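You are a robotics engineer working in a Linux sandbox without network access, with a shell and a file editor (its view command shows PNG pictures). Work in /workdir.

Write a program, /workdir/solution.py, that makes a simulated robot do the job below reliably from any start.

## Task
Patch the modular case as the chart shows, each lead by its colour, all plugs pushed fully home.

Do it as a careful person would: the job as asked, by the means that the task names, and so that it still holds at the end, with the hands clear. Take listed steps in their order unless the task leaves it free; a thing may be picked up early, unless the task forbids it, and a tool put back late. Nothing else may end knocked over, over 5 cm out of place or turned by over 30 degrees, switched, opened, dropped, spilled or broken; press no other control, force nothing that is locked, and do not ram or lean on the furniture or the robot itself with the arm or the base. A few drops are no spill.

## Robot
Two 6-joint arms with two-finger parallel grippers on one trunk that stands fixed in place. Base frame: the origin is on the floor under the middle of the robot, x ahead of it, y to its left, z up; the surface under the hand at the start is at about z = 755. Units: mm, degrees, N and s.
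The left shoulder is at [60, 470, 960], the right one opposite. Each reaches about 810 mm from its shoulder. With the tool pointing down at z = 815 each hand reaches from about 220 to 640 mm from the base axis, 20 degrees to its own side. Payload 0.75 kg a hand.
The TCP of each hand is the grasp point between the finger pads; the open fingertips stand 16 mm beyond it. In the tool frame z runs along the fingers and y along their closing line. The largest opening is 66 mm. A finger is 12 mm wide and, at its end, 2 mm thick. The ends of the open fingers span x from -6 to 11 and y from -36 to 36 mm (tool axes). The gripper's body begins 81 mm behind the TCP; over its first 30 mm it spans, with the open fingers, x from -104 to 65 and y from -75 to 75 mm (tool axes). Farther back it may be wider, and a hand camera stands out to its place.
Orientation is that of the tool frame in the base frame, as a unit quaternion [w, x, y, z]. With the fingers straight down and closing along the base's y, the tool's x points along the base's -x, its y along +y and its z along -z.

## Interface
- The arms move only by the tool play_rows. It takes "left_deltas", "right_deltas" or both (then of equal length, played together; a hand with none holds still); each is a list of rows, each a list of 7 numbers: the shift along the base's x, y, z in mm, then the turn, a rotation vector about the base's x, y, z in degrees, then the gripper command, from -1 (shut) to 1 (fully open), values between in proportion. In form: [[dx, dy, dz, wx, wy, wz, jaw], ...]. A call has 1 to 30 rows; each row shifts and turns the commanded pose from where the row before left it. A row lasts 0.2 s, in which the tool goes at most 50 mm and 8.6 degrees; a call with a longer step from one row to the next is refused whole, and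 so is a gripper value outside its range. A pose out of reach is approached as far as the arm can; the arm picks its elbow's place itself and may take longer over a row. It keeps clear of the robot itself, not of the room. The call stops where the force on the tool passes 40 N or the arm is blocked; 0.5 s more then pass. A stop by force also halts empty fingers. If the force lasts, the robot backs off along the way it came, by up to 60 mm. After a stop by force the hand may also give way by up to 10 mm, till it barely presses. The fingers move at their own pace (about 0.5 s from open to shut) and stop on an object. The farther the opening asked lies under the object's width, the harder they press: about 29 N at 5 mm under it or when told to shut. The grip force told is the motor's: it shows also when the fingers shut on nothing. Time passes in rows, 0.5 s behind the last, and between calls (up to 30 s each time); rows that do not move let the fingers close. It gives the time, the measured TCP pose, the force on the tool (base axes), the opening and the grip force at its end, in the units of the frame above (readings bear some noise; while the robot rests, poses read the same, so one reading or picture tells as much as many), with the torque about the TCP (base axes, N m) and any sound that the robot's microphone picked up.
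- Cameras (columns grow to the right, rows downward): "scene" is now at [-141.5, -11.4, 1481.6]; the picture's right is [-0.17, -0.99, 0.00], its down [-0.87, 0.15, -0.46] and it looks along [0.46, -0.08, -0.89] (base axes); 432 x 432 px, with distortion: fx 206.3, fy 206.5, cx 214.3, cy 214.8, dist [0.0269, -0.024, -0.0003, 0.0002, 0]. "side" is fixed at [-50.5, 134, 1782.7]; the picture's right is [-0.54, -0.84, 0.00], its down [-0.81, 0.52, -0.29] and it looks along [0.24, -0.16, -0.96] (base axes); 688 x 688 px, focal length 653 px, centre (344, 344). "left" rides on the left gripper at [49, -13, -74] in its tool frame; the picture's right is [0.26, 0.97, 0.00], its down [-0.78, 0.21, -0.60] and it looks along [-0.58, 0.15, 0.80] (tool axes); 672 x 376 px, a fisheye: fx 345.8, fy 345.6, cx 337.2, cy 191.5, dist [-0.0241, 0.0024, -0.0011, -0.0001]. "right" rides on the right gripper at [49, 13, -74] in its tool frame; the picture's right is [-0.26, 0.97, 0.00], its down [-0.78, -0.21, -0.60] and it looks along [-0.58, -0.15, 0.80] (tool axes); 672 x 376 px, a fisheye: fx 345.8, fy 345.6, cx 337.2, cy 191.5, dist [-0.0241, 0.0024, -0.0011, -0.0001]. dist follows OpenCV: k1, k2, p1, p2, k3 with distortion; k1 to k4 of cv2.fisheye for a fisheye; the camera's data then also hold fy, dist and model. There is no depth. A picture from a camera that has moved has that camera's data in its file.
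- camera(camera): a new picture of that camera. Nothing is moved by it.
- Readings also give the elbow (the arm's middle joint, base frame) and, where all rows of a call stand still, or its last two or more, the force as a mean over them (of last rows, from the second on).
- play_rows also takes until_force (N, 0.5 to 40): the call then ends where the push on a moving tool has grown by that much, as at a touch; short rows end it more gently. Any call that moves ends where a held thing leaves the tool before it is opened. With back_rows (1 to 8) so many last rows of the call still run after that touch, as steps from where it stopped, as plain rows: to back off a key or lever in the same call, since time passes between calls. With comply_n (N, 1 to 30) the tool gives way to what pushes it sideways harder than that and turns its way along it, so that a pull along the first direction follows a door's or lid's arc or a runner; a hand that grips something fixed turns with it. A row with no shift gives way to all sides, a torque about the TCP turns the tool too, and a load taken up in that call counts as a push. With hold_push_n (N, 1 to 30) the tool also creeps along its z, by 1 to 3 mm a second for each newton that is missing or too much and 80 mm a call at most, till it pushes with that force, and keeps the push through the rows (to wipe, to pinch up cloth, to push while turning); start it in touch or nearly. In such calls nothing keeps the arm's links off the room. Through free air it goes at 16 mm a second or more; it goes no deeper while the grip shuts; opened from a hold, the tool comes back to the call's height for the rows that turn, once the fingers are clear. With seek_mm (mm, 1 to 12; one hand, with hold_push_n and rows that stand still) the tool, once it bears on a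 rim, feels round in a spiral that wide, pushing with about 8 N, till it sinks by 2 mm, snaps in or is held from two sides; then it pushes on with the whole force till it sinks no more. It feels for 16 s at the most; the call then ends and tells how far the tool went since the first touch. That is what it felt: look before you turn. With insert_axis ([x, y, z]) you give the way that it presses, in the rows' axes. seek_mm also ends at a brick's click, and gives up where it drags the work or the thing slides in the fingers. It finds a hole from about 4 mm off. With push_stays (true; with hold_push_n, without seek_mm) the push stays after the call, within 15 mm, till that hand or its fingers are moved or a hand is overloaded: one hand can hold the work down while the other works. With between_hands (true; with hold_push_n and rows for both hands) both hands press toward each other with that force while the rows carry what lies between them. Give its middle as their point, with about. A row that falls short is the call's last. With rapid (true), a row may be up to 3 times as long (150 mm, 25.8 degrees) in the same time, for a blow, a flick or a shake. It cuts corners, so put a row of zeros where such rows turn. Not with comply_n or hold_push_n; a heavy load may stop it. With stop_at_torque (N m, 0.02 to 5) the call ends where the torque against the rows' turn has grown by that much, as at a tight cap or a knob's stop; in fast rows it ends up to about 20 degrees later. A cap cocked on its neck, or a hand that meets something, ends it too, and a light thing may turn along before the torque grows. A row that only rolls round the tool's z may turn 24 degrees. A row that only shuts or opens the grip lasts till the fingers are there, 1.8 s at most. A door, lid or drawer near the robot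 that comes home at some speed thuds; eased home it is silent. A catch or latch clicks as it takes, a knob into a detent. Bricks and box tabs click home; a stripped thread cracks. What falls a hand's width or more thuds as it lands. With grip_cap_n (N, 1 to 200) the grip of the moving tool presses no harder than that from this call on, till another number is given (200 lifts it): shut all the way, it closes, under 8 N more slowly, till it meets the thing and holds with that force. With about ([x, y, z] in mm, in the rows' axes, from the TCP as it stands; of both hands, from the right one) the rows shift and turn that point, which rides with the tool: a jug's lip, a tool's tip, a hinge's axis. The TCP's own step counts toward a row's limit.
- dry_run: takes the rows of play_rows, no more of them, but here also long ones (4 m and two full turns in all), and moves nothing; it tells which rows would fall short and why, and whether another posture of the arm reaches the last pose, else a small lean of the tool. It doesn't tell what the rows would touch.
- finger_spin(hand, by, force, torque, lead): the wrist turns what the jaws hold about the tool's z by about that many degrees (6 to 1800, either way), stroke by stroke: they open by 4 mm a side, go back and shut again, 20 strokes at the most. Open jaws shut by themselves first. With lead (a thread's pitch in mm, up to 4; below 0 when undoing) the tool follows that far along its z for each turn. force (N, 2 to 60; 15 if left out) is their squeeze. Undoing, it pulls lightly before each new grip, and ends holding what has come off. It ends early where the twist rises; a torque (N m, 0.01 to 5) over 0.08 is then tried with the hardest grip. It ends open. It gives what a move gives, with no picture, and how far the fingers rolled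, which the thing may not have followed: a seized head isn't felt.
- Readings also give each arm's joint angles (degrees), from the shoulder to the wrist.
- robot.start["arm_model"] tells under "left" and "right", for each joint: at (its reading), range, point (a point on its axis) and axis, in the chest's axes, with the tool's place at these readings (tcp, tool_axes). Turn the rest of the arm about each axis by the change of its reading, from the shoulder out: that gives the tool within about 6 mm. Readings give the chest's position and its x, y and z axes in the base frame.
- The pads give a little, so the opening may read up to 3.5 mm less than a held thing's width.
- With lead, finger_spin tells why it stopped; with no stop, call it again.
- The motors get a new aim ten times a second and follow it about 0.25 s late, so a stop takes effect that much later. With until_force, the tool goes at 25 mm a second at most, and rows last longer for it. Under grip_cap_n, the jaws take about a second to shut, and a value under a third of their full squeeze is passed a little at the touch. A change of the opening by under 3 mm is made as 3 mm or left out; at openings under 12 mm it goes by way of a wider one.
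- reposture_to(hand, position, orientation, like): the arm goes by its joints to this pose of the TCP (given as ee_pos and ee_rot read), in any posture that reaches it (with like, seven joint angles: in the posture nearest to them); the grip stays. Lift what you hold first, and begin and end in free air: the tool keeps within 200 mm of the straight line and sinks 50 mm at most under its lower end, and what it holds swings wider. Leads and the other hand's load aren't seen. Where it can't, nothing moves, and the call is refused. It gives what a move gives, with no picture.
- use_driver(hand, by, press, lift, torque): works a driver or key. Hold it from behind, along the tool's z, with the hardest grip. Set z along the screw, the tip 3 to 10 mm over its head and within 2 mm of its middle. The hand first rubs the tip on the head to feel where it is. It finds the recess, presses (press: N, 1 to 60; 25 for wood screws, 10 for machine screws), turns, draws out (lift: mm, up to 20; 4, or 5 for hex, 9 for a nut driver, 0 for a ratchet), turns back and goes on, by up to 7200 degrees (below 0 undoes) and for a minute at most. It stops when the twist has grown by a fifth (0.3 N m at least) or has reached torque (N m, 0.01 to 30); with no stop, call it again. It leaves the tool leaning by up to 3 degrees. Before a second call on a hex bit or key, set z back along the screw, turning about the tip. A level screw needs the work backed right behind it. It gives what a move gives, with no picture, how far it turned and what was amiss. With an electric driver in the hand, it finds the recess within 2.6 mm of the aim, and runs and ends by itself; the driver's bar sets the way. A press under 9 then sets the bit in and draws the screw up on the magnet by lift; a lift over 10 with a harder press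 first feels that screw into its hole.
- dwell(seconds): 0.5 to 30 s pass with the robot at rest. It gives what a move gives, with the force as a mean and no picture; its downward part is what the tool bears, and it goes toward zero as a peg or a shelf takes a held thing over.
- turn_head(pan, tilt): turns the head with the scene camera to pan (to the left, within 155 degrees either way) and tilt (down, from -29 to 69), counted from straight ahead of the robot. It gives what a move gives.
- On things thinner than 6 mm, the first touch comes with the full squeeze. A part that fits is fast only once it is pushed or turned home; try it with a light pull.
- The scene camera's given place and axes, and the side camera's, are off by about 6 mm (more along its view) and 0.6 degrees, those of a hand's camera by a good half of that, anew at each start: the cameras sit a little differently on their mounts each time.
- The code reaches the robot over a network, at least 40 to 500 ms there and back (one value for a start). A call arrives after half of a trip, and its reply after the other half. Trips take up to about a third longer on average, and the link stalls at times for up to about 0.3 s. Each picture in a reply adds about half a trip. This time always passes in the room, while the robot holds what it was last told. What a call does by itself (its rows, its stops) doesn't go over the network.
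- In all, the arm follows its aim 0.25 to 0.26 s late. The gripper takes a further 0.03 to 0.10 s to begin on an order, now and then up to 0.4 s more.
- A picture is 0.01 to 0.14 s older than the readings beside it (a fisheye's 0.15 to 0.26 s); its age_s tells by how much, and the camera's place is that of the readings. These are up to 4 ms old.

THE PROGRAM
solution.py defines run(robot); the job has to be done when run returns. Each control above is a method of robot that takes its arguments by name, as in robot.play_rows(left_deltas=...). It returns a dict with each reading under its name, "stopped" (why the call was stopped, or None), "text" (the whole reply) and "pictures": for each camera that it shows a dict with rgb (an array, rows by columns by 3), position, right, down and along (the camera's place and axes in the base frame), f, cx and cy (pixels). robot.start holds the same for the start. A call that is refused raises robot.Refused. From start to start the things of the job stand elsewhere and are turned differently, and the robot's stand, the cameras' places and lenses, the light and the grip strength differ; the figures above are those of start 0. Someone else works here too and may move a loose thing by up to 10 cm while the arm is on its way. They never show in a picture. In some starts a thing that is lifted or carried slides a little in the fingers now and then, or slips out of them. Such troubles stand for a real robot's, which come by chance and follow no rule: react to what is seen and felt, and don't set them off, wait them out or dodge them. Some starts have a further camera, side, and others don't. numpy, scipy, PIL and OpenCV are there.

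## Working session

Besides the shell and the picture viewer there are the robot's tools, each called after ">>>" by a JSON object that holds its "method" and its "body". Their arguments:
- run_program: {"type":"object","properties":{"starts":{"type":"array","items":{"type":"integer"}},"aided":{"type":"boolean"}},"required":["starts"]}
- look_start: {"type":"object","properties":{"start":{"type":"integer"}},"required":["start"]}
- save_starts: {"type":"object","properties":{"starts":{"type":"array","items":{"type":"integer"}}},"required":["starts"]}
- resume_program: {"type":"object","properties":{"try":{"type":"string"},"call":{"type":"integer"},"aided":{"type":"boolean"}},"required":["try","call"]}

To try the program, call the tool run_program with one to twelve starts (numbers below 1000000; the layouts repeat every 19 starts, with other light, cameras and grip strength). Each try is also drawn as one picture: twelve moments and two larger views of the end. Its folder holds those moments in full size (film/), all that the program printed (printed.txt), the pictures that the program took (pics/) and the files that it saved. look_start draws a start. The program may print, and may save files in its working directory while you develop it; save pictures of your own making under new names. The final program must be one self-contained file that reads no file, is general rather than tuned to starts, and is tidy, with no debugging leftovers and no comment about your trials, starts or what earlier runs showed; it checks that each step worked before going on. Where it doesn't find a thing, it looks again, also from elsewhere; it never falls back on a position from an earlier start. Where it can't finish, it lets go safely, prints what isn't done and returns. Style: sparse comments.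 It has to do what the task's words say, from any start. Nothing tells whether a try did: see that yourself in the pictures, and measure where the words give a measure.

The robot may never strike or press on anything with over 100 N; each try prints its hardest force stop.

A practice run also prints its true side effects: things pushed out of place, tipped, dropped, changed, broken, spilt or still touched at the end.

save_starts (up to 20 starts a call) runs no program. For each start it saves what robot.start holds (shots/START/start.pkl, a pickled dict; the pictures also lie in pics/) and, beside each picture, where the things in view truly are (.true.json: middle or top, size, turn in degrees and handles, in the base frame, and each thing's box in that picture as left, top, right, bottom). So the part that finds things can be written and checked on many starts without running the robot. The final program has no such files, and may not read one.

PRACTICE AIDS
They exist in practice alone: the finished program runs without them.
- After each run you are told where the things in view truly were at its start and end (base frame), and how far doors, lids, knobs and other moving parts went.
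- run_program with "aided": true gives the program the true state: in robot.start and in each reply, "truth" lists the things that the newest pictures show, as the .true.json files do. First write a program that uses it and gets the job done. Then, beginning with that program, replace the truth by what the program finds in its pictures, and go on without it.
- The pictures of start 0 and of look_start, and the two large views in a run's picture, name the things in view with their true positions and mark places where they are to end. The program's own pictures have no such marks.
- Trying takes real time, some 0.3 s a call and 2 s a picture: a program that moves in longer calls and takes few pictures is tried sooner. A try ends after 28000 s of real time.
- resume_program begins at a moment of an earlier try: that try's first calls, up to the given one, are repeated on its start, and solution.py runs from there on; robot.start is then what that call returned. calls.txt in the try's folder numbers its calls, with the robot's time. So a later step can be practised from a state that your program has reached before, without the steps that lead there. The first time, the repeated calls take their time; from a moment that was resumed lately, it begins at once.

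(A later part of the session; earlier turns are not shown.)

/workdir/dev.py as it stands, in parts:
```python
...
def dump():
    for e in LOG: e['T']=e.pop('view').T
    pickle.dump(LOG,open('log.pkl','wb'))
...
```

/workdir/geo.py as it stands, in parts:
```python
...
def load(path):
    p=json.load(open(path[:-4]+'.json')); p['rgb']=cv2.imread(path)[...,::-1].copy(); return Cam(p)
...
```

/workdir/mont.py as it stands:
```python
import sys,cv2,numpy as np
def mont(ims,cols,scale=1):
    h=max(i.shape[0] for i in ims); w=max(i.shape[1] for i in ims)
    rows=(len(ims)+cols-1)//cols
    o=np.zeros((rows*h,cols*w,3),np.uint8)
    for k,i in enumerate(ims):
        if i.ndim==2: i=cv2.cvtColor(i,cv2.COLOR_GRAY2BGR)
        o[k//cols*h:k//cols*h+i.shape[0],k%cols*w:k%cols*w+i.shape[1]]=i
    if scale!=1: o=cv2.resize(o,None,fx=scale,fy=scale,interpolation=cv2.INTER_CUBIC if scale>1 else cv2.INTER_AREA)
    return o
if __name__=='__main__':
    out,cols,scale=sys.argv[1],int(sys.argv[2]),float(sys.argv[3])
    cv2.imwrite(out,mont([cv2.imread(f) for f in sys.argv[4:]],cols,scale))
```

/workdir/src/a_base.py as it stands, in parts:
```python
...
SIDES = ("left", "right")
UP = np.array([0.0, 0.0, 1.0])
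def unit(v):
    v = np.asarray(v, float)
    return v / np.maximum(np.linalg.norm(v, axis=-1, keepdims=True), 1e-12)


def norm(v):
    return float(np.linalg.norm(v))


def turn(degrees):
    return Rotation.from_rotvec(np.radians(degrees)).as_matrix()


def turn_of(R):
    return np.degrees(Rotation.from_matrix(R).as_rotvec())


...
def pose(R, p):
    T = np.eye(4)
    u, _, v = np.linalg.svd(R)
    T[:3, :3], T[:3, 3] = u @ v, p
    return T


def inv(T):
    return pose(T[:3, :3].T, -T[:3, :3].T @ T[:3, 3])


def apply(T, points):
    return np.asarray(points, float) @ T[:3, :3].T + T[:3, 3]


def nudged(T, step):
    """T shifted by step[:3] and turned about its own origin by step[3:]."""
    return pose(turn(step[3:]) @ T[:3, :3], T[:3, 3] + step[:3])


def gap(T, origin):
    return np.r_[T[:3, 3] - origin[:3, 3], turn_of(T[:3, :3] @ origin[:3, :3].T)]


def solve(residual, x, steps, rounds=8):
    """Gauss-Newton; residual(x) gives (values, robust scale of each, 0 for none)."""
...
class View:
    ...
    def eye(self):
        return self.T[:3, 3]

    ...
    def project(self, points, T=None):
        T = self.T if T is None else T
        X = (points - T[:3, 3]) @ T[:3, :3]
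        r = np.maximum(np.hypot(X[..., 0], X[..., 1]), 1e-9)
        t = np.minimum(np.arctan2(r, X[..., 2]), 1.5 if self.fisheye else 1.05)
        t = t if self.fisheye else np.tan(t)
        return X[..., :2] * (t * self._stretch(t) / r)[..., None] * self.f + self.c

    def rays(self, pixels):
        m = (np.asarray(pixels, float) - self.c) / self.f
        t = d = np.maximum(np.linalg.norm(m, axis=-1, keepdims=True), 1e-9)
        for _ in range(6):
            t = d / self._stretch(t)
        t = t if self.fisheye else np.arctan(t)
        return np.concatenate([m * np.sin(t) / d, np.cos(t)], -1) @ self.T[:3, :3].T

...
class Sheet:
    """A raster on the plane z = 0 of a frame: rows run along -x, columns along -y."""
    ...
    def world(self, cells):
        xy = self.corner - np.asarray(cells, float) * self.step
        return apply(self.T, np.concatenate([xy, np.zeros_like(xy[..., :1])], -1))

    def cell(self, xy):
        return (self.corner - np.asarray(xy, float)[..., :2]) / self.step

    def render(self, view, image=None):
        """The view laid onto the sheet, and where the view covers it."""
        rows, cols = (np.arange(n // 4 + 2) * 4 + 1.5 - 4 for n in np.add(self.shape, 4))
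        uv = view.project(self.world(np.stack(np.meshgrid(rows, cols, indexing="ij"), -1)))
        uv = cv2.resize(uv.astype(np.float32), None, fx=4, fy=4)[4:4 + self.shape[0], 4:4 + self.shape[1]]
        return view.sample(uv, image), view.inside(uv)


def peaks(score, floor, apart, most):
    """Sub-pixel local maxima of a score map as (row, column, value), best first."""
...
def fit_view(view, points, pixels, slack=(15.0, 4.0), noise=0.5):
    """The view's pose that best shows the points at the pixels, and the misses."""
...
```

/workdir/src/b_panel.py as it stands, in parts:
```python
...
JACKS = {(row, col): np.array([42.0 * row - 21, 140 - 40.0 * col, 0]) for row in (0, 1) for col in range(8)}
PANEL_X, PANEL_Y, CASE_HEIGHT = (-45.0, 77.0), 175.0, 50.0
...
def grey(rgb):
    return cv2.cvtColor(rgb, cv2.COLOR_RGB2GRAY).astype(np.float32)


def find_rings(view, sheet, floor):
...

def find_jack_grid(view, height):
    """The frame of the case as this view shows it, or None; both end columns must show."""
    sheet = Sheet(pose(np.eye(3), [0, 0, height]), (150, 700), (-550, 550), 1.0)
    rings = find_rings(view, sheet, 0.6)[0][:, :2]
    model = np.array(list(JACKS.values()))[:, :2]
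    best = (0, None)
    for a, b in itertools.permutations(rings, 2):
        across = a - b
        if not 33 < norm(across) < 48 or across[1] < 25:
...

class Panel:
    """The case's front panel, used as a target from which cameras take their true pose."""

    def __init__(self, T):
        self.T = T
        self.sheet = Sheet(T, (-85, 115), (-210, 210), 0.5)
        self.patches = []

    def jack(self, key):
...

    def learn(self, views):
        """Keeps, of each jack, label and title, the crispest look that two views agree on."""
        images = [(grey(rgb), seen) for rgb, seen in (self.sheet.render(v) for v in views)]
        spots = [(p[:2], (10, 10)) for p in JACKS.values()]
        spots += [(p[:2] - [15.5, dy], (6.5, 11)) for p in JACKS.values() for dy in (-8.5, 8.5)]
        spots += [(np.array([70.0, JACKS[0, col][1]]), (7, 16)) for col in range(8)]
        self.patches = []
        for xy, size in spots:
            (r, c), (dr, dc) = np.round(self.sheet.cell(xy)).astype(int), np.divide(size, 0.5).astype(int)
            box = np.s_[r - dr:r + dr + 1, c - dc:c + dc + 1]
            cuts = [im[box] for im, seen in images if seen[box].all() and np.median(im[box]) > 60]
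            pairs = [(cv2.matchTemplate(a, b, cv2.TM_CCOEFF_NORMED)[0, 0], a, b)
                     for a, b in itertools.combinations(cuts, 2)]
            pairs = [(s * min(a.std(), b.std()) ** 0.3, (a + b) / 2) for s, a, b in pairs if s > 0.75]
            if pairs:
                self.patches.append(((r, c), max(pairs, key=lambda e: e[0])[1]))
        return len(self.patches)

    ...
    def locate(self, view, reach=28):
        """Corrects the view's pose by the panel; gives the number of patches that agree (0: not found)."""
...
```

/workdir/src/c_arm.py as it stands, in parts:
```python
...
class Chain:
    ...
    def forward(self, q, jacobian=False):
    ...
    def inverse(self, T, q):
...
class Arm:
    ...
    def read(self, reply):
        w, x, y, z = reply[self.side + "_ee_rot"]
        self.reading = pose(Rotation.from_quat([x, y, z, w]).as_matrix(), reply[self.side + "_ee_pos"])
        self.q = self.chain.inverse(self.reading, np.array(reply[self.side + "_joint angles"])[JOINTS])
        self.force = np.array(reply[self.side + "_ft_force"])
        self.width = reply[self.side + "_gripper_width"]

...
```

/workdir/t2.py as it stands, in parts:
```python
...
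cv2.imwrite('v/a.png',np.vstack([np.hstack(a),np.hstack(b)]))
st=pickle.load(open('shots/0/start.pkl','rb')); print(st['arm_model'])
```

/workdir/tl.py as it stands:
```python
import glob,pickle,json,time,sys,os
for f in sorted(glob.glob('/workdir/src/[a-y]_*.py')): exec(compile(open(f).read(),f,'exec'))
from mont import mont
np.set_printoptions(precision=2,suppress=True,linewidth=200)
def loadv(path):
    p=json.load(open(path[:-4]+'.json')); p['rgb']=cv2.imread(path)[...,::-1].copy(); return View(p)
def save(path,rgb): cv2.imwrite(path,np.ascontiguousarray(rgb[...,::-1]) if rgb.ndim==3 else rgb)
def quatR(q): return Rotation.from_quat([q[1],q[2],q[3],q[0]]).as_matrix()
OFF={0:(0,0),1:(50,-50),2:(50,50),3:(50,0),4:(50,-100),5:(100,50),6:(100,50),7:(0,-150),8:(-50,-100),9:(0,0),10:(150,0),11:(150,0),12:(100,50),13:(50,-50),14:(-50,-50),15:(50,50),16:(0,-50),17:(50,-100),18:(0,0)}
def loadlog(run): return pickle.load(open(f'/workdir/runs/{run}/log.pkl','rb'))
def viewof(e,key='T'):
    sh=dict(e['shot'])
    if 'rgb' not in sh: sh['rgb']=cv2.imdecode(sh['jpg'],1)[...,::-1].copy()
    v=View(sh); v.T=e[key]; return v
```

View /workdir/v/a.png

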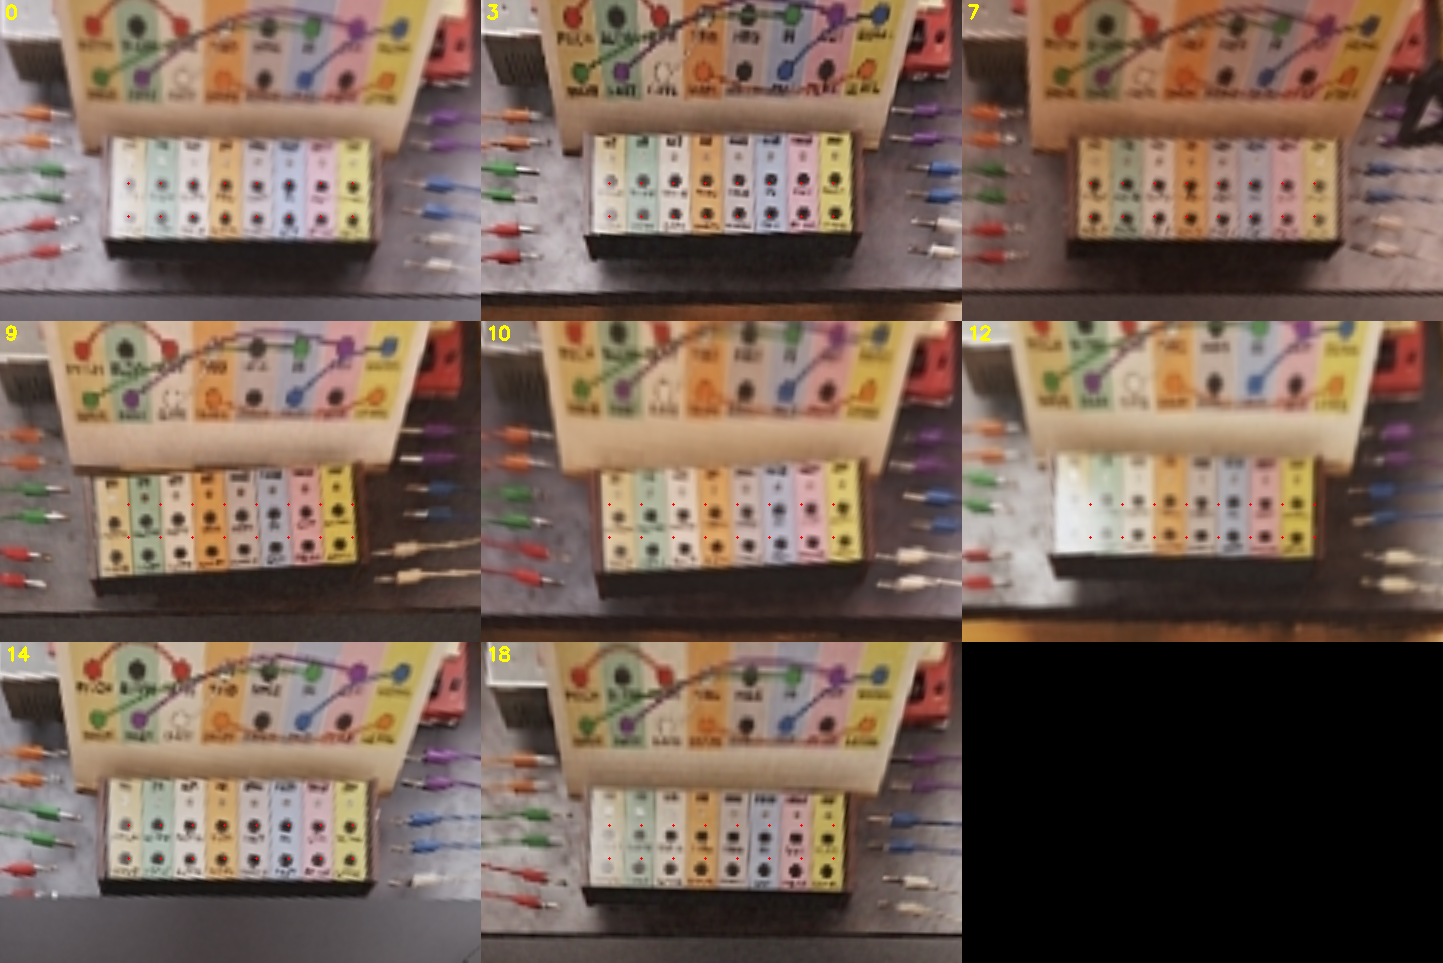

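```bash
cd /workdir; python - <<'E'
import re
s=open('src/b_panel.py').read()
a=s.index('def find_jack_grid'); b=s.index('class Panel')
s=s[:a]+'''def band(image, fine, coarse):
    return cv2.GaussianBlur(image, (0, 0), fine) - cv2.GaussianBlur(image, (0, 0), coarse)


def find_case(view, height):
    """The case's frame from a far view (a bright panel with two rows of dark jacks), and the fit's score."""
    step = 2.0
    model = Sheet(np.eye(4), (-64, 60), (-184, 184), step)
    xy = model.world(np.stack(np.indices(model.shape), -1))[..., :2]
    drawn = (xy[..., 0] > PANEL_X[0]) & (np.abs(xy[..., 1]) < 160)
    for jack in JACKS.values():
        drawn &= np.linalg.norm(xy - jack[:2], axis=-1) > 7.8
    drawn = band(drawn.astype(np.float32), 1.5, 8)
    image = np.log(grey(view.rgb) + 30)
    best = (0.0, None)
    for yaw in np.arange(-30, 30.1, 1.5):
        sheet = Sheet(pose(turn(UP * yaw), [0, 0, height]), (50, 850), (-750, 750), step)
        score = cv2.matchTemplate(band(sheet.render(view, image)[0], 0.7, 8), drawn, cv2.TM_CCOEFF_NORMED)
        for r, c, s in peaks(score, best[0], 9, 1):
            best = (s, pose(sheet.T[:3, :3], sheet.world(model.cell([0, 0]) + [r, c])))
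    return best


'''+s[b:]
open('src/b_panel.py','w').write(s)
E
cat > t3.py <<'E'
from tl import *
for s in (0,3,7,9,10,12,14,18):
    L=loadlog(f'010_start{s}'); v=viewof(L[0]); C=np.array([307,-50,805.])+[*OFF[s],0]
    t=time.time(); sc,T=find_case(v,805); print(s,round(sc,2),T[:3,3]-C,turn_of(T[:3,:3])[2],time.time()-t)
for s in range(19):
    v=loadv(f'shots/{s}/pics/000_scene.png') if os.path.exists(f'shots/{s}/pics/000_scene.png') else None
    if v is None: print(os.listdir(f'shots/{s}'),os.listdir(f'shots/{s}/pics')); break
    C=np.array([307,-50,805.])+[*OFF[s],0]
    sc,T=find_case(v,805); print(s,round(sc,2),T[:3,3]-C,turn_of(T[:3,:3])[2])
E
python t3.py
```

```text
0 0.85 [-3.27 -1.26  0.  ] 0.0 0.7931005954742432
3 0.86 [ 4.34 -2.05  0.  ] 0.0 0.7092690467834473
7 0.9 [-2.92 -5.84  0.  ] 0.0 0.7571077346801758
9 0.9 [-15.6   16.75   0.  ] 3.0000000000000004 0.7872061729431152
10 0.93 [-10.73 -13.01   0.  ] 3.0000000000000004 0.9140090942382812
12 0.84 [ 2.82 21.33  0.  ] -1.5000000000000002 0.8555333614349365
14 0.87 [-0.97  3.33  0.  ] 0.0 0.8050746917724609
18 0.84 [-12.73   5.9    0.  ] -1.5000000000000002 0.832423210144043
0 0.84 [-3.29 -1.25  0.  ] 0.0
1 0.87 [-1.8  17.97  0.  ] 0.0
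2 0.86 [-3.3  -0.05  0.  ] 0.0
3 0.85 [ 4.32 -2.09  0.  ] 0.0
4 0.91 [10.08 -7.21  0.  ] 0.0
5 0.82 [  4.29 -10.38   0.  ] 0.0
6 0.85 [-11.73   0.03   0.  ] 1.5000000000000002
7 0.9 [-2.96 -5.85  0.  ] 0.0
8 0.9 [0.28 3.05 0.  ] 0.0
9 0.89 [-15.55  16.75   0.  ] 3.0000000000000004
10 0.91 [-10.81 -13.06   0.  ] 3.0000000000000004
11 0.87 [-3.39 11.96  0.  ] 0.0
12 0.84 [ 2.82 21.36  0.  ] -1.5000000000000002
13 0.82 [-11.7  -11.57   0.  ] 3.0000000000000004
14 0.87 [-0.98  3.32  0.  ] 0.0
15 0.83 [-16.94   8.51   0.  ] 0.0
16 0.92 [-15.84  30.38   0.  ] 0.0
17 0.91 [-13.19   6.63   0.  ] 3.0000000000000004
18 0.84 [-12.79   5.94   0.  ] -1.5000000000000002
```

```bash
cd /workdir; cat > t3.py <<'E'
from tl import *
for s in range(19):
    v=loadv(f'shots/{s}/pics/000_scene.png'); tj=json.load(open(f'shots/{s}/pics/000_scene.true.json'))
    if s==0: print(str(tj)[:600])
    th=tj if isinstance(tj,list) else tj['things']
    P=[];U=[]
    for t in th:
        if 'plug' in t['name']:
            b=t['box']; P.append(t['centre']); U.append([(b[0]+b[2])/2,(b[1]+b[3])/2])
    P=np.array(P);U=np.array(U); r=v.rays(U); X=v.eye+r*((P[:,2]-v.eye[2])/r[:,2])[:,None]
    C=np.array([307,-50,805.])+[*OFF[s],0]
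    sc,T=find_case(v,805); e=(X-P)[:,:2]
    print(s,'cam err',e.mean(0),e.std(0),'case-nominal',(T[:3,3]-C)[:2],'corrected',(T[:3,3]-C)[:2]-e.mean(0),round(turn_of(T[:3,:3])[2],1))
E
python t3.py
```

```text
{'time_s': 0.0, 'things': [{'name': 'red modular lead', 'centre': [273.0, 301.0, 758.0], 'corners': [[273.0, 362.0, 757.0], [250.0, 357.0, 757.0], [266.0, 226.0, 762.0], [302.0, 232.0, 762.0]], 'top_z': 762.0, 'box': [100, 211, 136, 229]}, {'name': 'red modular plug', 'centre': [271.0, 194.0, 762.0], 'size': [14.0, 14.0, 70.0], 'yaw': 57.0, 'tilt': 90, 'foot_top_z': [755.0, 769.0], 'box': [136, 214, 155, 220]}, {'name': 'red modular plug', 'centre': [307.0, 199.0, 762.0], 'size': [14.0, 14.0, 70.0], 'yaw': -180.0, 'tilt': 90, 'foot_top_z': [755.0, 769.0], 'box': [135, 206, 153, 213]}, {'name':
0 cam err [-7.47 -2.82] [1.56 0.98] case-nominal [-3.29 -1.25] corrected [4.18 1.57] 0.0
1 cam err [3.24 5.79] [2.26 3.77] case-nominal [-1.8  17.97] corrected [-5.04 12.18] 0.0
2 cam err [-6.86 -2.43] [0.9  0.71] case-nominal [-3.3  -0.05] corrected [3.56 2.39] 0.0
3 cam err [-1.99 -3.79] [3.64 1.23] case-nominal [ 4.32 -2.09] corrected [6.31 1.69] 0.0
4 cam err [ 6.08 -9.17] [1.83 1.04] case-nominal [10.08 -7.21] corrected [4.01 1.96] 0.0
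5 cam err [  0.63 -11.78] [1.01 1.37] case-nominal [  4.29 -10.38] corrected [3.67 1.39] 0.0
6 cam err [-2.62 -2.33] [1.32 1.45] case-nominal [-11.73   0.03] corrected [-9.11  2.36] 1.5
7 cam err [-6.17  3.03] [1.09 0.98] case-nominal [-2.96 -5.85] corrected [ 3.22 -8.89] 0.0Traceback (most recent call last):
  File "/workdir/t3.py", line 9, in <module>
    b=t['box']; P.append(t['centre']); U.append([(b[0]+b[2])/2,(b[1]+b[3])/2])
      ~^^^^^^^
KeyError: 'box'
```

```bash
cd /workdir; sed -i "s/if 'plug' in t\['name'\]:/if 'plug' in t['name'] and 'box' in t:/; s/if s==0: print(str(tj)\[:600\])//" t3.py; python t3.py | tail -12
```

```text
7 cam err [-6.17  3.03] [1.09 0.98] case-nominal [-2.96 -5.85] corrected [ 3.22 -8.89] 0.0
8 cam err [-4.72  1.89] [2.41 1.12] case-nominal [0.28 3.05] corrected [5.   1.16] 0.0
9 cam err [-4.12  7.32] [3.88 1.42] case-nominal [-15.55  16.75] corrected [-11.43   9.43] 3.0
10 cam err [-2.64 -3.58] [2.2  1.56] case-nominal [-10.81 -13.06] corrected [-8.17 -9.48] 3.0
11 cam err [-9.71 10.65] [2.28 3.29] case-nominal [-3.39 11.96] corrected [6.32 1.31] 0.0
12 cam err [9.36 8.68] [4.42 2.18] case-nominal [ 2.82 21.36] corrected [-6.54 12.68] -1.5
13 cam err [-6.52 -5.65] [1.46 5.3 ] case-nominal [-11.7  -11.57] corrected [-5.18 -5.92] 3.0
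14 cam err [-4.47  2.74] [1.49 1.24] case-nominal [-0.98  3.32] corrected [3.49 0.59] 0.0
15 cam err [-1.35 11.29] [1.24 2.62] case-nominal [-16.94   8.51] corrected [-15.59  -2.78] 0.0
16 cam err [-7.78 16.59] [3.19 1.3 ] case-nominal [-15.84  30.38] corrected [-8.06 13.79] 0.0
17 cam err [-3.15  6.66] [1.78 2.8 ] case-nominal [-13.19   6.63] corrected [-10.04  -0.03] 3.0
18 cam err [-8.32 -7.19] [2.9  5.01] case-nominal [-12.79   5.94] corrected [-4.47 13.13] -1.5
```

```bash
cd /workdir; python - <<'E'
s=open('src/b_panel.py').read()
a=s.index('class Panel'); b=s.index('    def learn')
s=s[:a]+'''def tints(rgb):
    r, g, b = np.moveaxis(np.log(rgb + 20.0), -1, 0)
    return np.stack([r - g, (r + g) / 2 - b], -1)


class Panel:
    """The case's front panel, used as a target from which cameras take their true pose."""

    def __init__(self, T, far_view):
        self.T = T
        self.coarse = self._sheet((-43, 75), (-280, 280), 4.0).render(far_view)[0]
        self.patches = []

    def _sheet(self, *extent):
        return Sheet(self.T, *extent)

    @property
    def sheet(self):
        return self._sheet((-85, 115), (-210, 210), 0.5)

    def jack(self, key):
        return apply(self.T, JACKS[key])

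    def _fit_rings(self, view, pixels, jacks, limits, around=None):
        for reach, limit in limits:
            rays = view.rays(pixels)
            rings = view.eye + rays * ((self.T[2, 3] - view.eye[2]) / rays[:, 2:])
            d = np.linalg.norm(jacks[:, None] - rings, axis=2)
            hit = (d.min(1) < limit) & (np.linalg.norm(jacks - (jacks if around is None else around), axis=1) < reach)
            if hit.sum() < 3:
                return 0
            view.T, miss = fit_view(view, jacks[hit], pixels[d.argmin(1)[hit]])
        return int((miss < 1.2).sum())

    def _likeness(self, view):
        rgb, seen = self._sheet((-43, 75), (-280, 280), 4.0).render(view, cv2.blur(view.rgb, (5, 5)))
        lit = seen & (grey(rgb) > 0.6 * np.percentile(grey(rgb), 90))
        if lit.sum() < 100:
            return -1.0
        near, far = (t - t.mean(0) for t in (tints(rgb)[lit], tints(self.coarse)[lit]))
        bright = grey(self.coarse) > 0.6 * np.percentile(grey(self.coarse), 90)
        return float(unit(near.ravel()) @ unit(far.ravel()) * bright[lit].mean())

    def register(self, view):
        """Corrects a roughly known view by the jack rings, telling the columns apart by their colours."""
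        prior = view.T
        rings = find_rings(view, self._sheet((-110, 130), (-260, 260), 1.0), 0.6)[0]
        pixels = view.project(rings)
        lattice = apply(self.T, [JACKS[row, 0] - [0, 40 * col, 0] for row in (0, 1) for col in range(-7, 15)])
        best = (6, None)
        for ring, key in itertools.product(rings[:6], ((0, 4), (1, 4))):
            view.T = nudged(prior, np.r_[self.jack(key) - ring, 0, 0, 0])
            count = self._fit_rings(view, pixels, lattice, ((60, 9), (130, 7), (400, 5), (400, 2.5)), self.jack(key))
            if count > best[0]:
                best = (count, view.T)
            if best[0] >= 11:
                break
        scores = []
        for columns in range(-4, 5) if best[1] is not None else ():
            view.T = nudged(best[1], np.r_[self.T[:3, 1] * 40 * columns, 0, 0, 0])
            scores.append((self._likeness(view), columns, view.T))
        scores.sort(reverse=True)
        if scores and scores[0][0] > max(0.4, scores[1][0] + 0.15):
            view.T = scores[0][2]
            pixels = view.project(find_rings(view, self.sheet, 0.55)[0])
            count = self._fit_rings(view, pixels, apply(self.T, list(JACKS.values())), ((1, 3), (1, 2)))
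            if count >= 7:
                return count
        view.T = prior
        return 0

'''+s[b:]
open('src/b_panel.py','w').write(s)
E
cat > t4.py <<'E'
from tl import *
out={}
for s in (0,3,7,9,10,12,14,18):
    L=loadlog(f'010_start{s}'); v=viewof(L[0]); sc,T=find_case(v,805); P=Panel(T,v)
    V=[viewof(e,'T0') for e in L[1:]]; t=time.time()
    n=[P.register(v) for v in V]; print(s,'reg',n,(time.time()-t)/len(V))
    print('  learn',P.learn([v for v,k in zip(V,n) if k>=9][:8]))
    m=[]
    for v,k in zip(V,n):
        T1=v.T; c=P.locate(v,6 if k else 40); m.append(c)
    print('  loc',m)
    out[s]=dict(case=T,rows=[dict(side=e['cam'],T0=e['T0'],T=v.T,n=c,k=k,q=e['arms'][e['cam']]['q'],mount=e['arms'][e['cam']]['mount'],heading=e.get('heading'),force=e.get('force')) for e,v,c,k in zip(L[1:],V,m,n)])
pickle.dump(out,open('cal.pkl','wb'))
E
python t4.py
```

```text
0 reg [13, 0, 0, 11, 13, 14, 11, 14, 8, 0, 0, 15, 15, 11, 12, 9, 9, 0, 0, 0, 0, 0, 0, 0, 0, 0, 0, 12, 0, 12, 0, 0, 0, 8, 9, 13, 15, 11, 0, 0, 0, 0, 7, 0, 0, 0, 0, 0, 0, 0] 0.05784662246704102
  learn 56
  loc [47, 31, 41, 41, 46, 45, 35, 47, 23, 22, 25, 47, 49, 35, 40, 30, 24, 28, 19, 19, 16, 19, 17, 16, 15, 15, 12, 43, 32, 33, 0, 19, 0, 25, 25, 44, 45, 32, 0, 25, 26, 15, 19, 13, 17, 17, 15, 12, 12, 33]
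3 reg [12, 14, 8, 11, 12, 11, 11, 14, 10, 7, 9, 14, 15, 11, 11, 11, 12, 0, 0, 0, 0, 0, 0, 0, 0, 0, 0, 12, 0, 14, 0, 15, 8, 7, 8, 15, 15, 11, 10, 0, 0, 0, 7, 0, 0, 0, 0, 0, 0, 13] 0.05903085708618164
  learn 55
  loc [39, 43, 28, 40, 45, 39, 40, 48, 30, 25, 24, 46, 48, 33, 40, 35, 32, 22, 19, 18, 18, 17, 16, 15, 13, 16, 11, 42, 38, 39, 27, 45, 25, 23, 25, 45, 46, 33, 29, 26, 26, 18, 19, 16, 20, 18, 16, 13, 13, 41]
7 reg [14, 0, 14, 9, 7, 7, 9, 11, 16, 12, 13, 0, 14, 9, 12, 14, 14, 0, 7, 0, 0, 0, 0, 0, 0, 0, 0, 7, 0, 0, 0, 0, 0, 0, 0, 0] 0.055481533209482826
  learn 56
  loc [44, 42, 49, 33, 30, 26, 33, 37, 54, 43, 46, 43, 47, 38, 38, 44, 48, 24, 23, 26, 22, 16, 16, 14, 13, 14, 10, 27, 32, 27, 41, 42, 33, 11, 9, 0]
9 reg [16, 0, 0, 9, 10, 9, 11, 14, 13, 13, 10, 14, 16, 10, 10, 13, 16, 0, 0, 0, 0, 0, 0, 0, 0, 0, 0, 10, 7, 9, 9, 9, 9, 14, 13, 13, 13, 15, 11, 11, 14, 13, 0, 7, 9, 0, 0, 0, 0, 0, 0, 0, 0] 0.055859664701065924
  learn 56
  loc [45, 16, 46, 34, 37, 30, 40, 46, 47, 46, 35, 49, 48, 33, 36, 46, 50, 19, 22, 19, 22, 16, 14, 13, 11, 9, 0, 36, 28, 30, 29, 25, 31, 38, 40, 37, 44, 44, 34, 35, 38, 41, 19, 20, 22, 18, 16, 14, 14, 11, 14, 9, 26]
10 reg [14, 13, 9] 0.052839040756225586
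  learn 41
  loc [41, 35, 27]
12 reg [9, 14, 0, 14, 13, 13, 14, 10, 0, 0, 15, 15, 11, 12, 0, 0, 0, 0, 0, 0, 0, 0, 0, 0, 14, 13, 14, 0, 15, 10, 8, 7, 14, 14, 10, 11, 13, 9, 0, 0, 0, 0, 0, 0, 0, 0, 14] 0.05595924499187064
  learn 56
  loc [29, 47, 17, 48, 43, 43, 48, 33, 26, 23, 51, 47, 32, 38, 36, 22, 18, 18, 18, 16, 18, 14, 13, 9, 48, 42, 35, 39, 50, 31, 24, 25, 48, 47, 31, 38, 39, 28, 18, 19, 19, 19, 18, 17, 17, 11, 46]
14 reg [16, 0, 16, 11, 12, 14, 12, 13, 11, 10, 0, 14, 15, 11, 12, 12, 11, 0, 0, 0, 0, 0, 0, 0, 0, 0, 0, 12, 0, 11, 0, 0, 0, 0, 0, 0, 0, 0, 0, 0, 0, 0, 0, 0, 0, 0, 0, 0, 0, 0] 0.04585733890533447
  learn 55
  loc [50, 16, 49, 38, 45, 42, 41, 44, 28, 25, 26, 45, 48, 32, 39, 34, 31, 30, 23, 21, 21, 20, 19, 18, 16, 14, 14, 41, 35, 36, 21, 41, 25, 20, 20, 40, 40, 29, 24, 31, 26, 18, 15, 17, 16, 16, 15, 13, 11, 36]
18 reg [14, 0, 13, 13, 13, 15, 0, 14, 8, 0, 0, 0, 15, 11, 12, 10, 10, 9, 0, 0, 0, 0, 0, 0, 0, 0, 0, 13, 13, 12, 0, 13, 7, 7, 8, 13, 15, 11, 9, 8, 11, 0, 0, 0, 0, 0, 0, 0, 0, 0] 0.053986492156982424
  learn 56
  loc [51, 22, 44, 48, 50, 49, 42, 47, 23, 27, 24, 51, 50, 36, 37, 34, 32, 30, 17, 19, 16, 18, 17, 15, 14, 14, 11, 47, 39, 38, 30, 46, 26, 25, 26, 39, 47, 30, 38, 28, 34, 18, 18, 18, 23, 19, 18, 17, 15, 39]
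```

```bash
cd /workdir; cat > t5.py <<'E'
from tl import *
from scipy.optimize import least_squares
cal=pickle.load(open('cal.pkl','rb')); st=pickle.load(open('shots/0/start.pkl','rb'))
CH={s:Chain(st,s) for s in SIDES}
def grav(ch,q):
    T,J=ch.forward(q,True); axes=J[3:].T
    R,t,pts=np.eye(3),np.zeros(3),[]
    for r,p in zip(turn(ch.axes*(q-ch.rest)[:,None]),ch.points):
        pts.append(R@p+t); t=t+R@(p-r@p); R=R@r
    pts=np.array(pts); wrist=apply(T,[0,0,-200]); elbow=pts[2]
    M=[(2,(pts[1]+elbow)/2,1.0),(2,elbow,1.0),(3,(elbow+wrist)/2,.7),(4,wrist,.7),(6,apply(T,[0,0,-120]),1.0)]
    tau=np.zeros(6)
    for j in range(6):
        for upto,p,m in M:
            if j<upto: tau[j]+=axes[j]@np.cross(p-pts[j],[0,0,-9.81*m])/1000
    return tau
def fit(s,use,verbose=True):
    rows=[r for r in cal[s]['rows'] if r['n']>=18 and r['heading'] is not None]
    for r in rows: r['tau']=grav(CH[r['side']],r['q'])
    C0=cal[s]['case']
    sig=np.r_[[10,10,3,0.01,0.01,1.5],np.tile(np.r_[[3]*6,[3]*3,[.5]*3,[use['g']]*6,[use['h']]*6,[use['l']]*3,[use['l']/5]*3,[use['s']]*6],2)]
    def miss(x):
        C=nudged(C0,x[:6]); out=[]
        for r in rows:
            p=x[6:].reshape(2,-1)[SIDES.index(r['side'])]; ch=CH[r['side']]
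            q=r['q']+p[:6]+p[12:18]*r['tau']+p[18:24]*r['heading']+p[30:36]*(r['q']-[0,0,100,0,70,0])/100
            base=pose(turn(p[27:30]),p[24:27])
            T=pose(np.eye(3),ch.shoulder)@base@pose(np.eye(3),-ch.shoulder)@ch.forward(q)@nudged(r['mount'],p[6:12])
            out.append(gap(C@inv(C0)@r['T'],T))
        return np.array(out)
    res=least_squares(lambda x: np.r_[(miss(x*sig)/[1,1,1,.3,.3,.3]).ravel(),x],np.zeros(len(sig)),loss='soft_l1',max_nfev=12)
    x=res.x*sig; m=miss(x)
    print(s,len(rows),'rms',np.sqrt((m**2).mean(0)),'max',np.abs(m).max(0),'case',x[[0,1,2,5]])
    if verbose:
        for p in x[6:].reshape(2,-1): print('   b',p[:6],'mount',p[6:12],'g',p[12:18],'h',p[18:24], *(['l',p[24:30]] if use['l']>.01 else []),*(['s',p[30:]] if use['s']>.01 else []))
    return rows,m,x
if __name__=='__main__':
  for use in (dict(g=1e-3,h=1e-3,l=1e-3,s=1e-3),dict(g=.5,h=1e-3,l=1e-3,s=1e-3),dict(g=.5,h=.5,l=1e-3,s=1e-3)):
    print(use)
    for s in (0,3,9): fit(s,use)
E
time python t5.py
```

```text
{'g': 0.001, 'h': 0.001, 'l': 0.001, 's': 0.001}
0 31 rms [1.68 2.66 1.46 0.59 0.62 0.48] max [3.86 5.93 3.99 1.54 1.99 1.22] case [ 5.02  0.18 -3.81  0.15]
   b [-0.21 -1.14  0.57  1.43 -0.62  5.44] mount [-2.62  5.81 10.86  0.12 -0.15 -0.13] g [ 0. -0.  0.  0.  0. -0.] h [-0. -0.  0. -0. -0. -0.]
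   b [-0.22 -0.08  0.4   0.69 -0.43  1.07] mount [ 0.63  3.34  1.05 -0.05 -0.36 -0.02] g [-0. -0.  0.  0.  0.  0.] h [-0. -0. -0. -0. -0.  0.]
3 37 rms [1.04 1.43 0.59 0.44 0.41 0.31] max [2.39 3.35 2.25 1.08 1.04 0.84] case [-2.88  1.12 -1.84  0.07]
   b [ 0.11 -0.28  0.   -0.25  0.33  1.49] mount [-0.06 -0.29  9.76  0.03 -0.11 -0.03] g [-0. -0. -0.  0.  0. -0.] h [-0. -0. -0. -0. -0. -0.]
   b [ 0.64  0.21 -0.09 -1.64 -0.21  0.79] mount [-3.14 -1.3   7.24 -0.01 -0.36  0.04] g [-0. -0. -0.  0.  0.  0.] h [-0. -0.  0. -0. -0.  0.]
9 38 rms [0.53 0.78 0.41 0.18 0.17 0.11] max [1.43 2.35 0.81 0.66 0.52 0.35] case [  4.62 -12.09   2.4   -0.87]
   b [ 0.63 -0.39  0.1  -0.   -2.85  0.14] mount [-0.14  0.62 -0.33 -0.11 -0.07 -0.02] g [-0. -0. -0.  0.  0.  0.] h [-0. -0. -0. -0. -0. -0.]
   b [ 0.69  0.23 -0.44 -3.35  0.06  0.31] mount [-4.96  1.47  7.26 -0.29 -0.05 -0.04] g [-0. -0. -0.  0. -0. -0.] h [-0.  0.  0. -0.  0.  0.]
{'g': 0.5, 'h': 0.001, 'l': 0.001, 's': 0.001}
0 31 rms [1.71 2.57 1.42 0.47 0.46 0.44] max [4.1  5.58 4.26 1.3  1.32 1.11] case [ 4.31  0.04 -6.32  0.18]
   b [-0.25 -1.39  0.6   1.54 -0.7   5.4 ] mount [-2.47  5.06 14.11  0.05 -0.1  -0.13] g [0.   0.   0.04 1.49 0.43 0.  ] h [-0. -0.  0. -0. -0. -0.]
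   b [-0.23 -0.15 -0.83  0.88 -0.65  0.96] mount [ 0.65  3.42  3.25  0.11 -0.38 -0.02] g [-0.   -0.01  0.27  2.09  2.14  0.  ] h [-0. -0. -0. -0. -0. -0.]
3 37 rms [2.18 2.35 0.79 0.43 0.39 0.34] max [5.51 5.82 2.9  1.11 1.02 0.83] case [-1.24  0.21  0.83 -0.14]
   b [ 0.04  0.98 -0.29 -0.25 -0.09  1.17] mount [ 0.1   0.42  1.12  0.01 -0.05 -0.04] g [-0.   -0.03 -0.03  0.01 -0.    0.  ] h [-0. -0. -0. -0. -0.  0.]
   b [ 0.29  0.66 -0.2  -1.76 -0.68  0.66] mount [-1.2  -0.64  1.07 -0.   -0.11  0.03] g [ 0.   -0.    0.01  0.01  0.   -0.  ] h [-0. -0. -0. -0. -0.  0.]
9 38 rms [0.52 0.78 0.39 0.16 0.14 0.11] max [1.47 2.28 0.78 0.56 0.41 0.36] case [  4.75 -12.37   1.64  -0.88]
   b [ 0.63 -0.1   0.02  0.01 -2.88  0.13] mount [-0.23  0.65 -0.07 -0.11 -0.1  -0.02] g [-0.   -0.02  0.01  0.39  0.29 -0.  ] h [-0.  0. -0. -0. -0. -0.]
   b [ 0.65  0.28  0.11 -3.35 -0.02  0.29] mount [-4.92  1.46  7.52 -0.3  -0.07 -0.04] g [-0.   -0.   -0.09  0.21 -0.23  0.  ] h [-0.  0.  0. -0.  0.  0.]
{'g': 0.5, 'h': 0.5, 'l': 0.001, 's': 0.001}
0 31 rms [1.54 2.07 1.48 0.43 0.36 0.36] max [3.91 4.82 4.41 1.08 1.01 0.87] case [ 4.39 -0.47 -4.42  0.08]
   b [-0.19 -1.36 -0.47  1.61 -0.71  5.36] mount [-2.46  5.37 11.55 -0.02 -0.01 -0.13] g [0.   0.02 0.2  1.11 0.45 0.  ] h [-0.24 -0.14 -0.07 -0.27 -0.17 -0.22]
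   b [-0.31  0.07 -0.42  0.97 -0.94  0.9 ] mount [ 0.77  3.94 -0.23  0.14 -0.26 -0.03] g [-0.   -0.02  0.24  1.28  1.46  0.  ] h [-0.29 -0.23 -0.37 -0.35 -0.27 -0.37]
3 37 rms [2.27 2.6  0.92 0.42 0.4  0.34] max [5.78 6.77 2.27 0.99 1.06 0.85] case [-0.69  0.38  0.42 -0.14]
   b [-0.05  0.6  -0.19 -0.16 -0.27  0.99] mount [ 0.09  0.16  0.4  -0.   -0.02 -0.03] g [ 0.    0.01 -0.03  0.   -0.    0.  ] h [-0.07 -0.06 -0.02 -0.04 -0.02 -0.  ]
   b [ 0.12  0.52 -0.17 -1.61 -0.73  0.39] mount [-0.4  -0.19  0.42  0.01 -0.05  0.01] g [ 0.    0.03 -0.02  0.   -0.   -0.  ] h [-0.06 -0.04 -0.03 -0.04 -0.02  0.  ]
9 38 rms [0.56 0.75 0.42 0.15 0.13 0.08] max [1.44 1.76 1.11 0.52 0.42 0.16] case [  4.78 -12.61   1.84  -0.89]
   b [ 0.67  0.08  0.5   0.   -2.9   0.17] mount [-0.19  1.   -0.91 -0.12 -0.08 -0.03] g [ 0.   -0.02 -0.1   0.19  0.2  -0.  ] h [-0.09 -0.04 -0.08 -0.14 -0.05 -0.15]
   b [ 0.57  0.24 -0.2  -3.38 -0.02  0.23] mount [-4.06  1.34  7.07 -0.33 -0.04 -0.04] g [ 0.    0.   -0.04  0.18 -0.24  0.  ] h [-0.03  0.07  0.08 -0.01 -0.    0.02]
real	0m41.145s
user	0m50.326s
sys	0m0.092s
```

```bash
cd /workdir; cat > t5.py <<'E'
from tl import *
cal=pickle.load(open('cal.pkl','rb')); st=pickle.load(open('shots/0/start.pkl','rb'))
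CH={s:Chain(st,s) for s in SIDES}
def grav(ch,q):
    T,J=ch.forward(q,True); axes=J[3:].T
    R,t,pts=np.eye(3),np.zeros(3),[]
    for r,p in zip(turn(ch.axes*(q-ch.rest)[:,None]),ch.points):
        pts.append(R@p+t); t=t+R@(p-r@p); R=R@r
    pts=np.array(pts); wrist=apply(T,[0,0,-200]); elbow=pts[2]
    M=[(2,(pts[1]+elbow)/2,1.0),(2,elbow,1.0),(3,(elbow+wrist)/2,.7),(4,wrist,.7),(6,apply(T,[0,0,-120]),1.0)]
    tau=np.zeros(6)
    for j in range(6):
        for upto,p,m in M:
            if j<upto: tau[j]+=axes[j]@np.cross(p-pts[j],[0,0,-9.81*m])/1000
    return tau
def skew(v): return np.array([[0,-v[2],v[1]],[v[2],0,-v[0]],[-v[1],v[0],0]])
def rigid(p):  # effect of shift+turn about origin on point at p
    return np.block([[np.eye(3),-np.radians(1)*skew(p)],[np.zeros((3,3)),np.eye(3)]])
FE=dict(b=lambda r:np.ones(6),g=lambda r:r['tau'],t=lambda r:np.tanh(r['tau']/0.15),h=lambda r:r['heading'],s=lambda r:np.sin(np.radians(r['q'])),c=lambda r:np.cos(np.radians(r['q'])),
  s2=lambda r:np.sin(2*np.radians(r['q'])),c2=lambda r:np.cos(2*np.radians(r['q'])),l=lambda r:r['q']/100)
def fit(s,use,verbose=True,mount=(3,.4),base=(1e-3,1e-3),nmin=18):
    rows=[r for r in cal[s]['rows'] if r['n']>=nmin and r['heading'] is not None]
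    for r in rows: r['tau']=grav(CH[r['side']],r['q'])
    C0=cal[s]['case']; K=list(use)
    sig=np.r_[[10,10,3,0.01,0.01,1.5],np.tile(np.r_[np.repeat(mount,3),np.repeat(base,3),np.repeat([use[k] for k in K],6)],2)]
    n=(len(sig)-6)//2; x=np.zeros(len(sig)); w=np.array([1,1,1,4,4,4.])
    for it in range(6):
        C=nudged(C0,x[:6]); M=[];JJ=[]
        for r in rows:
            o=6+n*SIDES.index(r['side']); p=x[o:o+n]; ch=CH[r['side']]
            F=np.array([FE[k](r) for k in K]); q=r['q']+(p[12:].reshape(-1,6)*F).sum(0)
            Tt,J=ch.forward(q,True)
            B=pose(np.eye(3),ch.shoulder)@pose(turn(p[9:12]),p[6:9])@pose(np.eye(3),-ch.shoulder)
            T=B@Tt@nudged(r['mount'],p[:6]); obs=C@inv(C0)@r['T']
            A=np.zeros((6,len(x))); A[:,:6]=-rigid(obs[:3,3]-C[:3,3]); A[:3,o:o+3]=Tt[:3,:3]; A[3:,o+3:o+6]=Tt[:3,:3]
            A[:,o+6:o+12]=rigid(T[:3,3]-ch.shoulder); Jc=rigid(T[:3,3]-Tt[:3,3])@J
            A[:,o+12:o+n]=np.hstack([Jc*f for f in F]); M.append(gap(obs,T)); JJ.append(A)
        M=np.array(M); W=(w/np.sqrt(1+((M*w)**2).sum(1,keepdims=True)/(400 if it<2 else 25)))
        A=(np.array(JJ)*W[:,:,None]).reshape(-1,len(x)); b=(M*W).ravel()
        H=A.T@A+np.diag(sig**-2.); x+=np.linalg.solve(H,A.T@b-x/sig**2)
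    print(s,len(rows),'rms',np.sqrt((M**2).mean(0)),'max',np.abs(M).max(0),'case',x[[0,1,2,5]])
    if verbose:
        for p in x[6:].reshape(2,-1): print('    mount',p[:6],*(['base',p[6:12]] if base[0]>.01 else []),*[f'{k} {v}' for k,v in zip(K,p[12:].reshape(-1,6))])
    return rows,M,x
if __name__=='__main__':
  for use in (dict(b=3),dict(b=3,g=.5),dict(b=3,t=1),dict(b=3,h=.5),dict(b=3,s=1,c=1),dict(b=3,g=.5,t=1,h=.5,s=1,c=1)):
    print(use)
    for s in (0,3,9,14): fit(s,use,False)
E
time python t5.py
```

```text
{'b': 3}
0 31 rms [1.7  2.55 1.52 0.59 0.6  0.48] max [3.68 5.45 3.89 1.38 1.89 1.14] case [ 5.53 -0.08 -3.68  0.18]
3 37 rms [1.07 1.42 0.6  0.44 0.4  0.32] max [2.52 3.23 2.2  1.03 1.   0.87] case [-2.85  0.8  -1.6   0.06]
9 38 rms [0.54 0.78 0.42 0.17 0.17 0.11] max [1.37 2.36 0.82 0.63 0.52 0.35] case [  4.51 -12.12   2.42  -0.9 ]
14 37 rms [1.62 2.31 1.05 0.52 0.47 0.43] max [4.69 6.08 3.3  1.51 1.5  1.23] case [ 4.87 -4.96  0.31  0.05]
{'b': 3, 'g': 0.5}
0 31 rms [1.72 2.52 1.48 0.51 0.48 0.45] max [3.68 5.48 3.93 1.34 1.42 1.01] case [ 4.82  0.11 -4.95  0.2 ]
3 37 rms [1.1  1.4  0.6  0.39 0.32 0.31] max [2.59 3.39 2.18 1.12 0.77 0.88] case [-2.95  0.52 -3.1   0.07]
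9 38 rms [0.53 0.78 0.4  0.15 0.14 0.11] max [1.45 2.3  0.78 0.53 0.4  0.36] case [  4.54 -12.32   1.81  -0.9 ]
14 37 rms [1.66 2.2  0.99 0.5  0.4  0.41] max [5.64 5.72 2.77 1.34 1.28 1.22] case [ 4.71 -6.24 -0.89 -0.03]
{'b': 3, 't': 1}
0 31 rms [1.67 2.52 1.39 0.51 0.45 0.44] max [3.17 5.35 3.63 1.66 0.85 1.06] case [ 4.3  -0.1  -6.31  0.19]
3 37 rms [1.06 1.37 0.58 0.41 0.31 0.31] max [2.65 3.3  2.07 1.23 0.72 0.89] case [-3.17  0.83 -3.22  0.07]
9 38 rms [0.54 0.78 0.41 0.15 0.14 0.12] max [1.45 2.34 0.83 0.51 0.37 0.38] case [  4.3  -12.15   2.05  -0.88]
14 37 rms [1.59 2.27 1.03 0.51 0.37 0.41] max [4.67 6.12 3.32 1.33 1.08 1.19] case [ 4.22 -5.06 -1.37  0.09]
{'b': 3, 'h': 0.5}
0 31 rms [1.61 2.07 1.66 0.46 0.43 0.38] max [3.86 4.51 4.   0.99 1.26 1.02] case [ 5.03 -1.5  -2.36  0.05]
3 37 rms [1.19 1.07 0.69 0.33 0.27 0.25] max [2.54 2.56 1.74 0.89 0.8  0.67] case [-2.82  0.13 -1.3   0.04]
9 38 rms [0.51 0.65 0.46 0.15 0.13 0.08] max [1.34 1.77 1.28 0.55 0.46 0.16] case [  4.55 -12.21   2.61  -0.9 ]
14 37 rms [1.54 1.7  1.19 0.38 0.32 0.29] max [5.52 4.66 3.2  0.92 0.99 0.81] case [ 4.05 -6.16  1.85  0.09]
{'b': 3, 's': 1, 'c': 1}
0 31 rms [1.48 2.17 1.55 0.45 0.39 0.37] max [3.33 5.38 4.64 1.45 0.69 1.05] case [ 2.75 -0.53 -3.56  0.23]
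3 37 rms [0.86 1.33 0.68 0.37 0.28 0.28] max [1.72 3.48 2.51 1.1  0.64 0.97] case [-2.79  0.49 -2.66  0.08]
9 38 rms [0.45 0.74 0.42 0.13 0.13 0.11] max [1.34 2.31 0.92 0.44 0.31 0.38] case [  4.76 -11.72   1.69  -0.86]
14 37 rms [1.38 2.02 1.08 0.48 0.34 0.34] max [3.51 5.63 3.78 1.22 0.93 0.91] case [ 4.26 -4.75  0.06  0.04]
{'b': 3, 'g': 0.5, 't': 1, 'h': 0.5, 's': 1, 'c': 1}
0 31 rms [1.26 1.61 1.48 0.39 0.28 0.23] max [2.92 3.46 4.49 1.13 0.68 0.68] case [ 3.24  0.84 -0.98  0.21]
3 37 rms [0.9  0.95 0.62 0.31 0.2  0.22] max [2.34 2.19 1.6  0.79 0.49 0.52] case [-2.42  0.03 -1.21  0.06]
9 38 rms [0.45 0.58 0.39 0.13 0.11 0.08] max [1.23 1.67 0.96 0.42 0.28 0.2 ] case [  4.77 -12.33   1.97  -0.88]
14 37 rms [1.2  1.47 1.15 0.37 0.26 0.23] max [3.31 3.91 3.66 0.96 0.65 0.76] case [ 4.26 -4.4   1.92  0.1 ]
real	0m1.839s
user	0m2.487s
sys	0m0.044s
```

```bash
cd /workdir; cat > t6.py <<'E'
from t5 import *
import matplotlib; matplotlib.use('Agg'); import matplotlib.pyplot as plt
fig,ax=plt.subplots(6,6,figsize=(16,13))
for i,(s,side) in enumerate([(0,'left'),(0,'right'),(14,'left'),(14,'right'),(18,'left'),(18,'right')]):
    rows,M,x=fit(s,dict(b=3,g=.5,t=1,h=.5),True,nmin=14)
    C=nudged(cal[s]['case'],x[:6]); p=x[6:].reshape(2,-1)[SIDES.index(side)]; ch=CH[side]
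    R=[r for r in rows if r['side']==side]
    E=np.array([ch.inverse(C@inv(cal[s]['case'])@r['T']@inv(nudged(r['mount'],p[:6])),r['q'])-r['q'] for r in R])
    tau=np.array([r['tau'] for r in R]); h=np.array([r['heading'] for r in R]); q=np.array([r['q'] for r in R])
    for j in range(6):
        ax[i,j].scatter(tau[:,j] if j in(1,2,3,4) else q[:,j],E[:,j],c=h[:,j],cmap='coolwarm'); ax[i,j].set_title(f'{s} {side} j{j}',fontsize=8)
plt.tight_layout(); plt.savefig('v/a.png',dpi=90)
E
python t6.py
```

```text
Traceback (most recent call last):
  File "/workdir/t6.py", line 2, in <module>
    import matplotlib; matplotlib.use('Agg'); import matplotlib.pyplot as plt
    ^^^^^^^^^^^^^^^^^
ModuleNotFoundError: No module named 'matplotlib'
```

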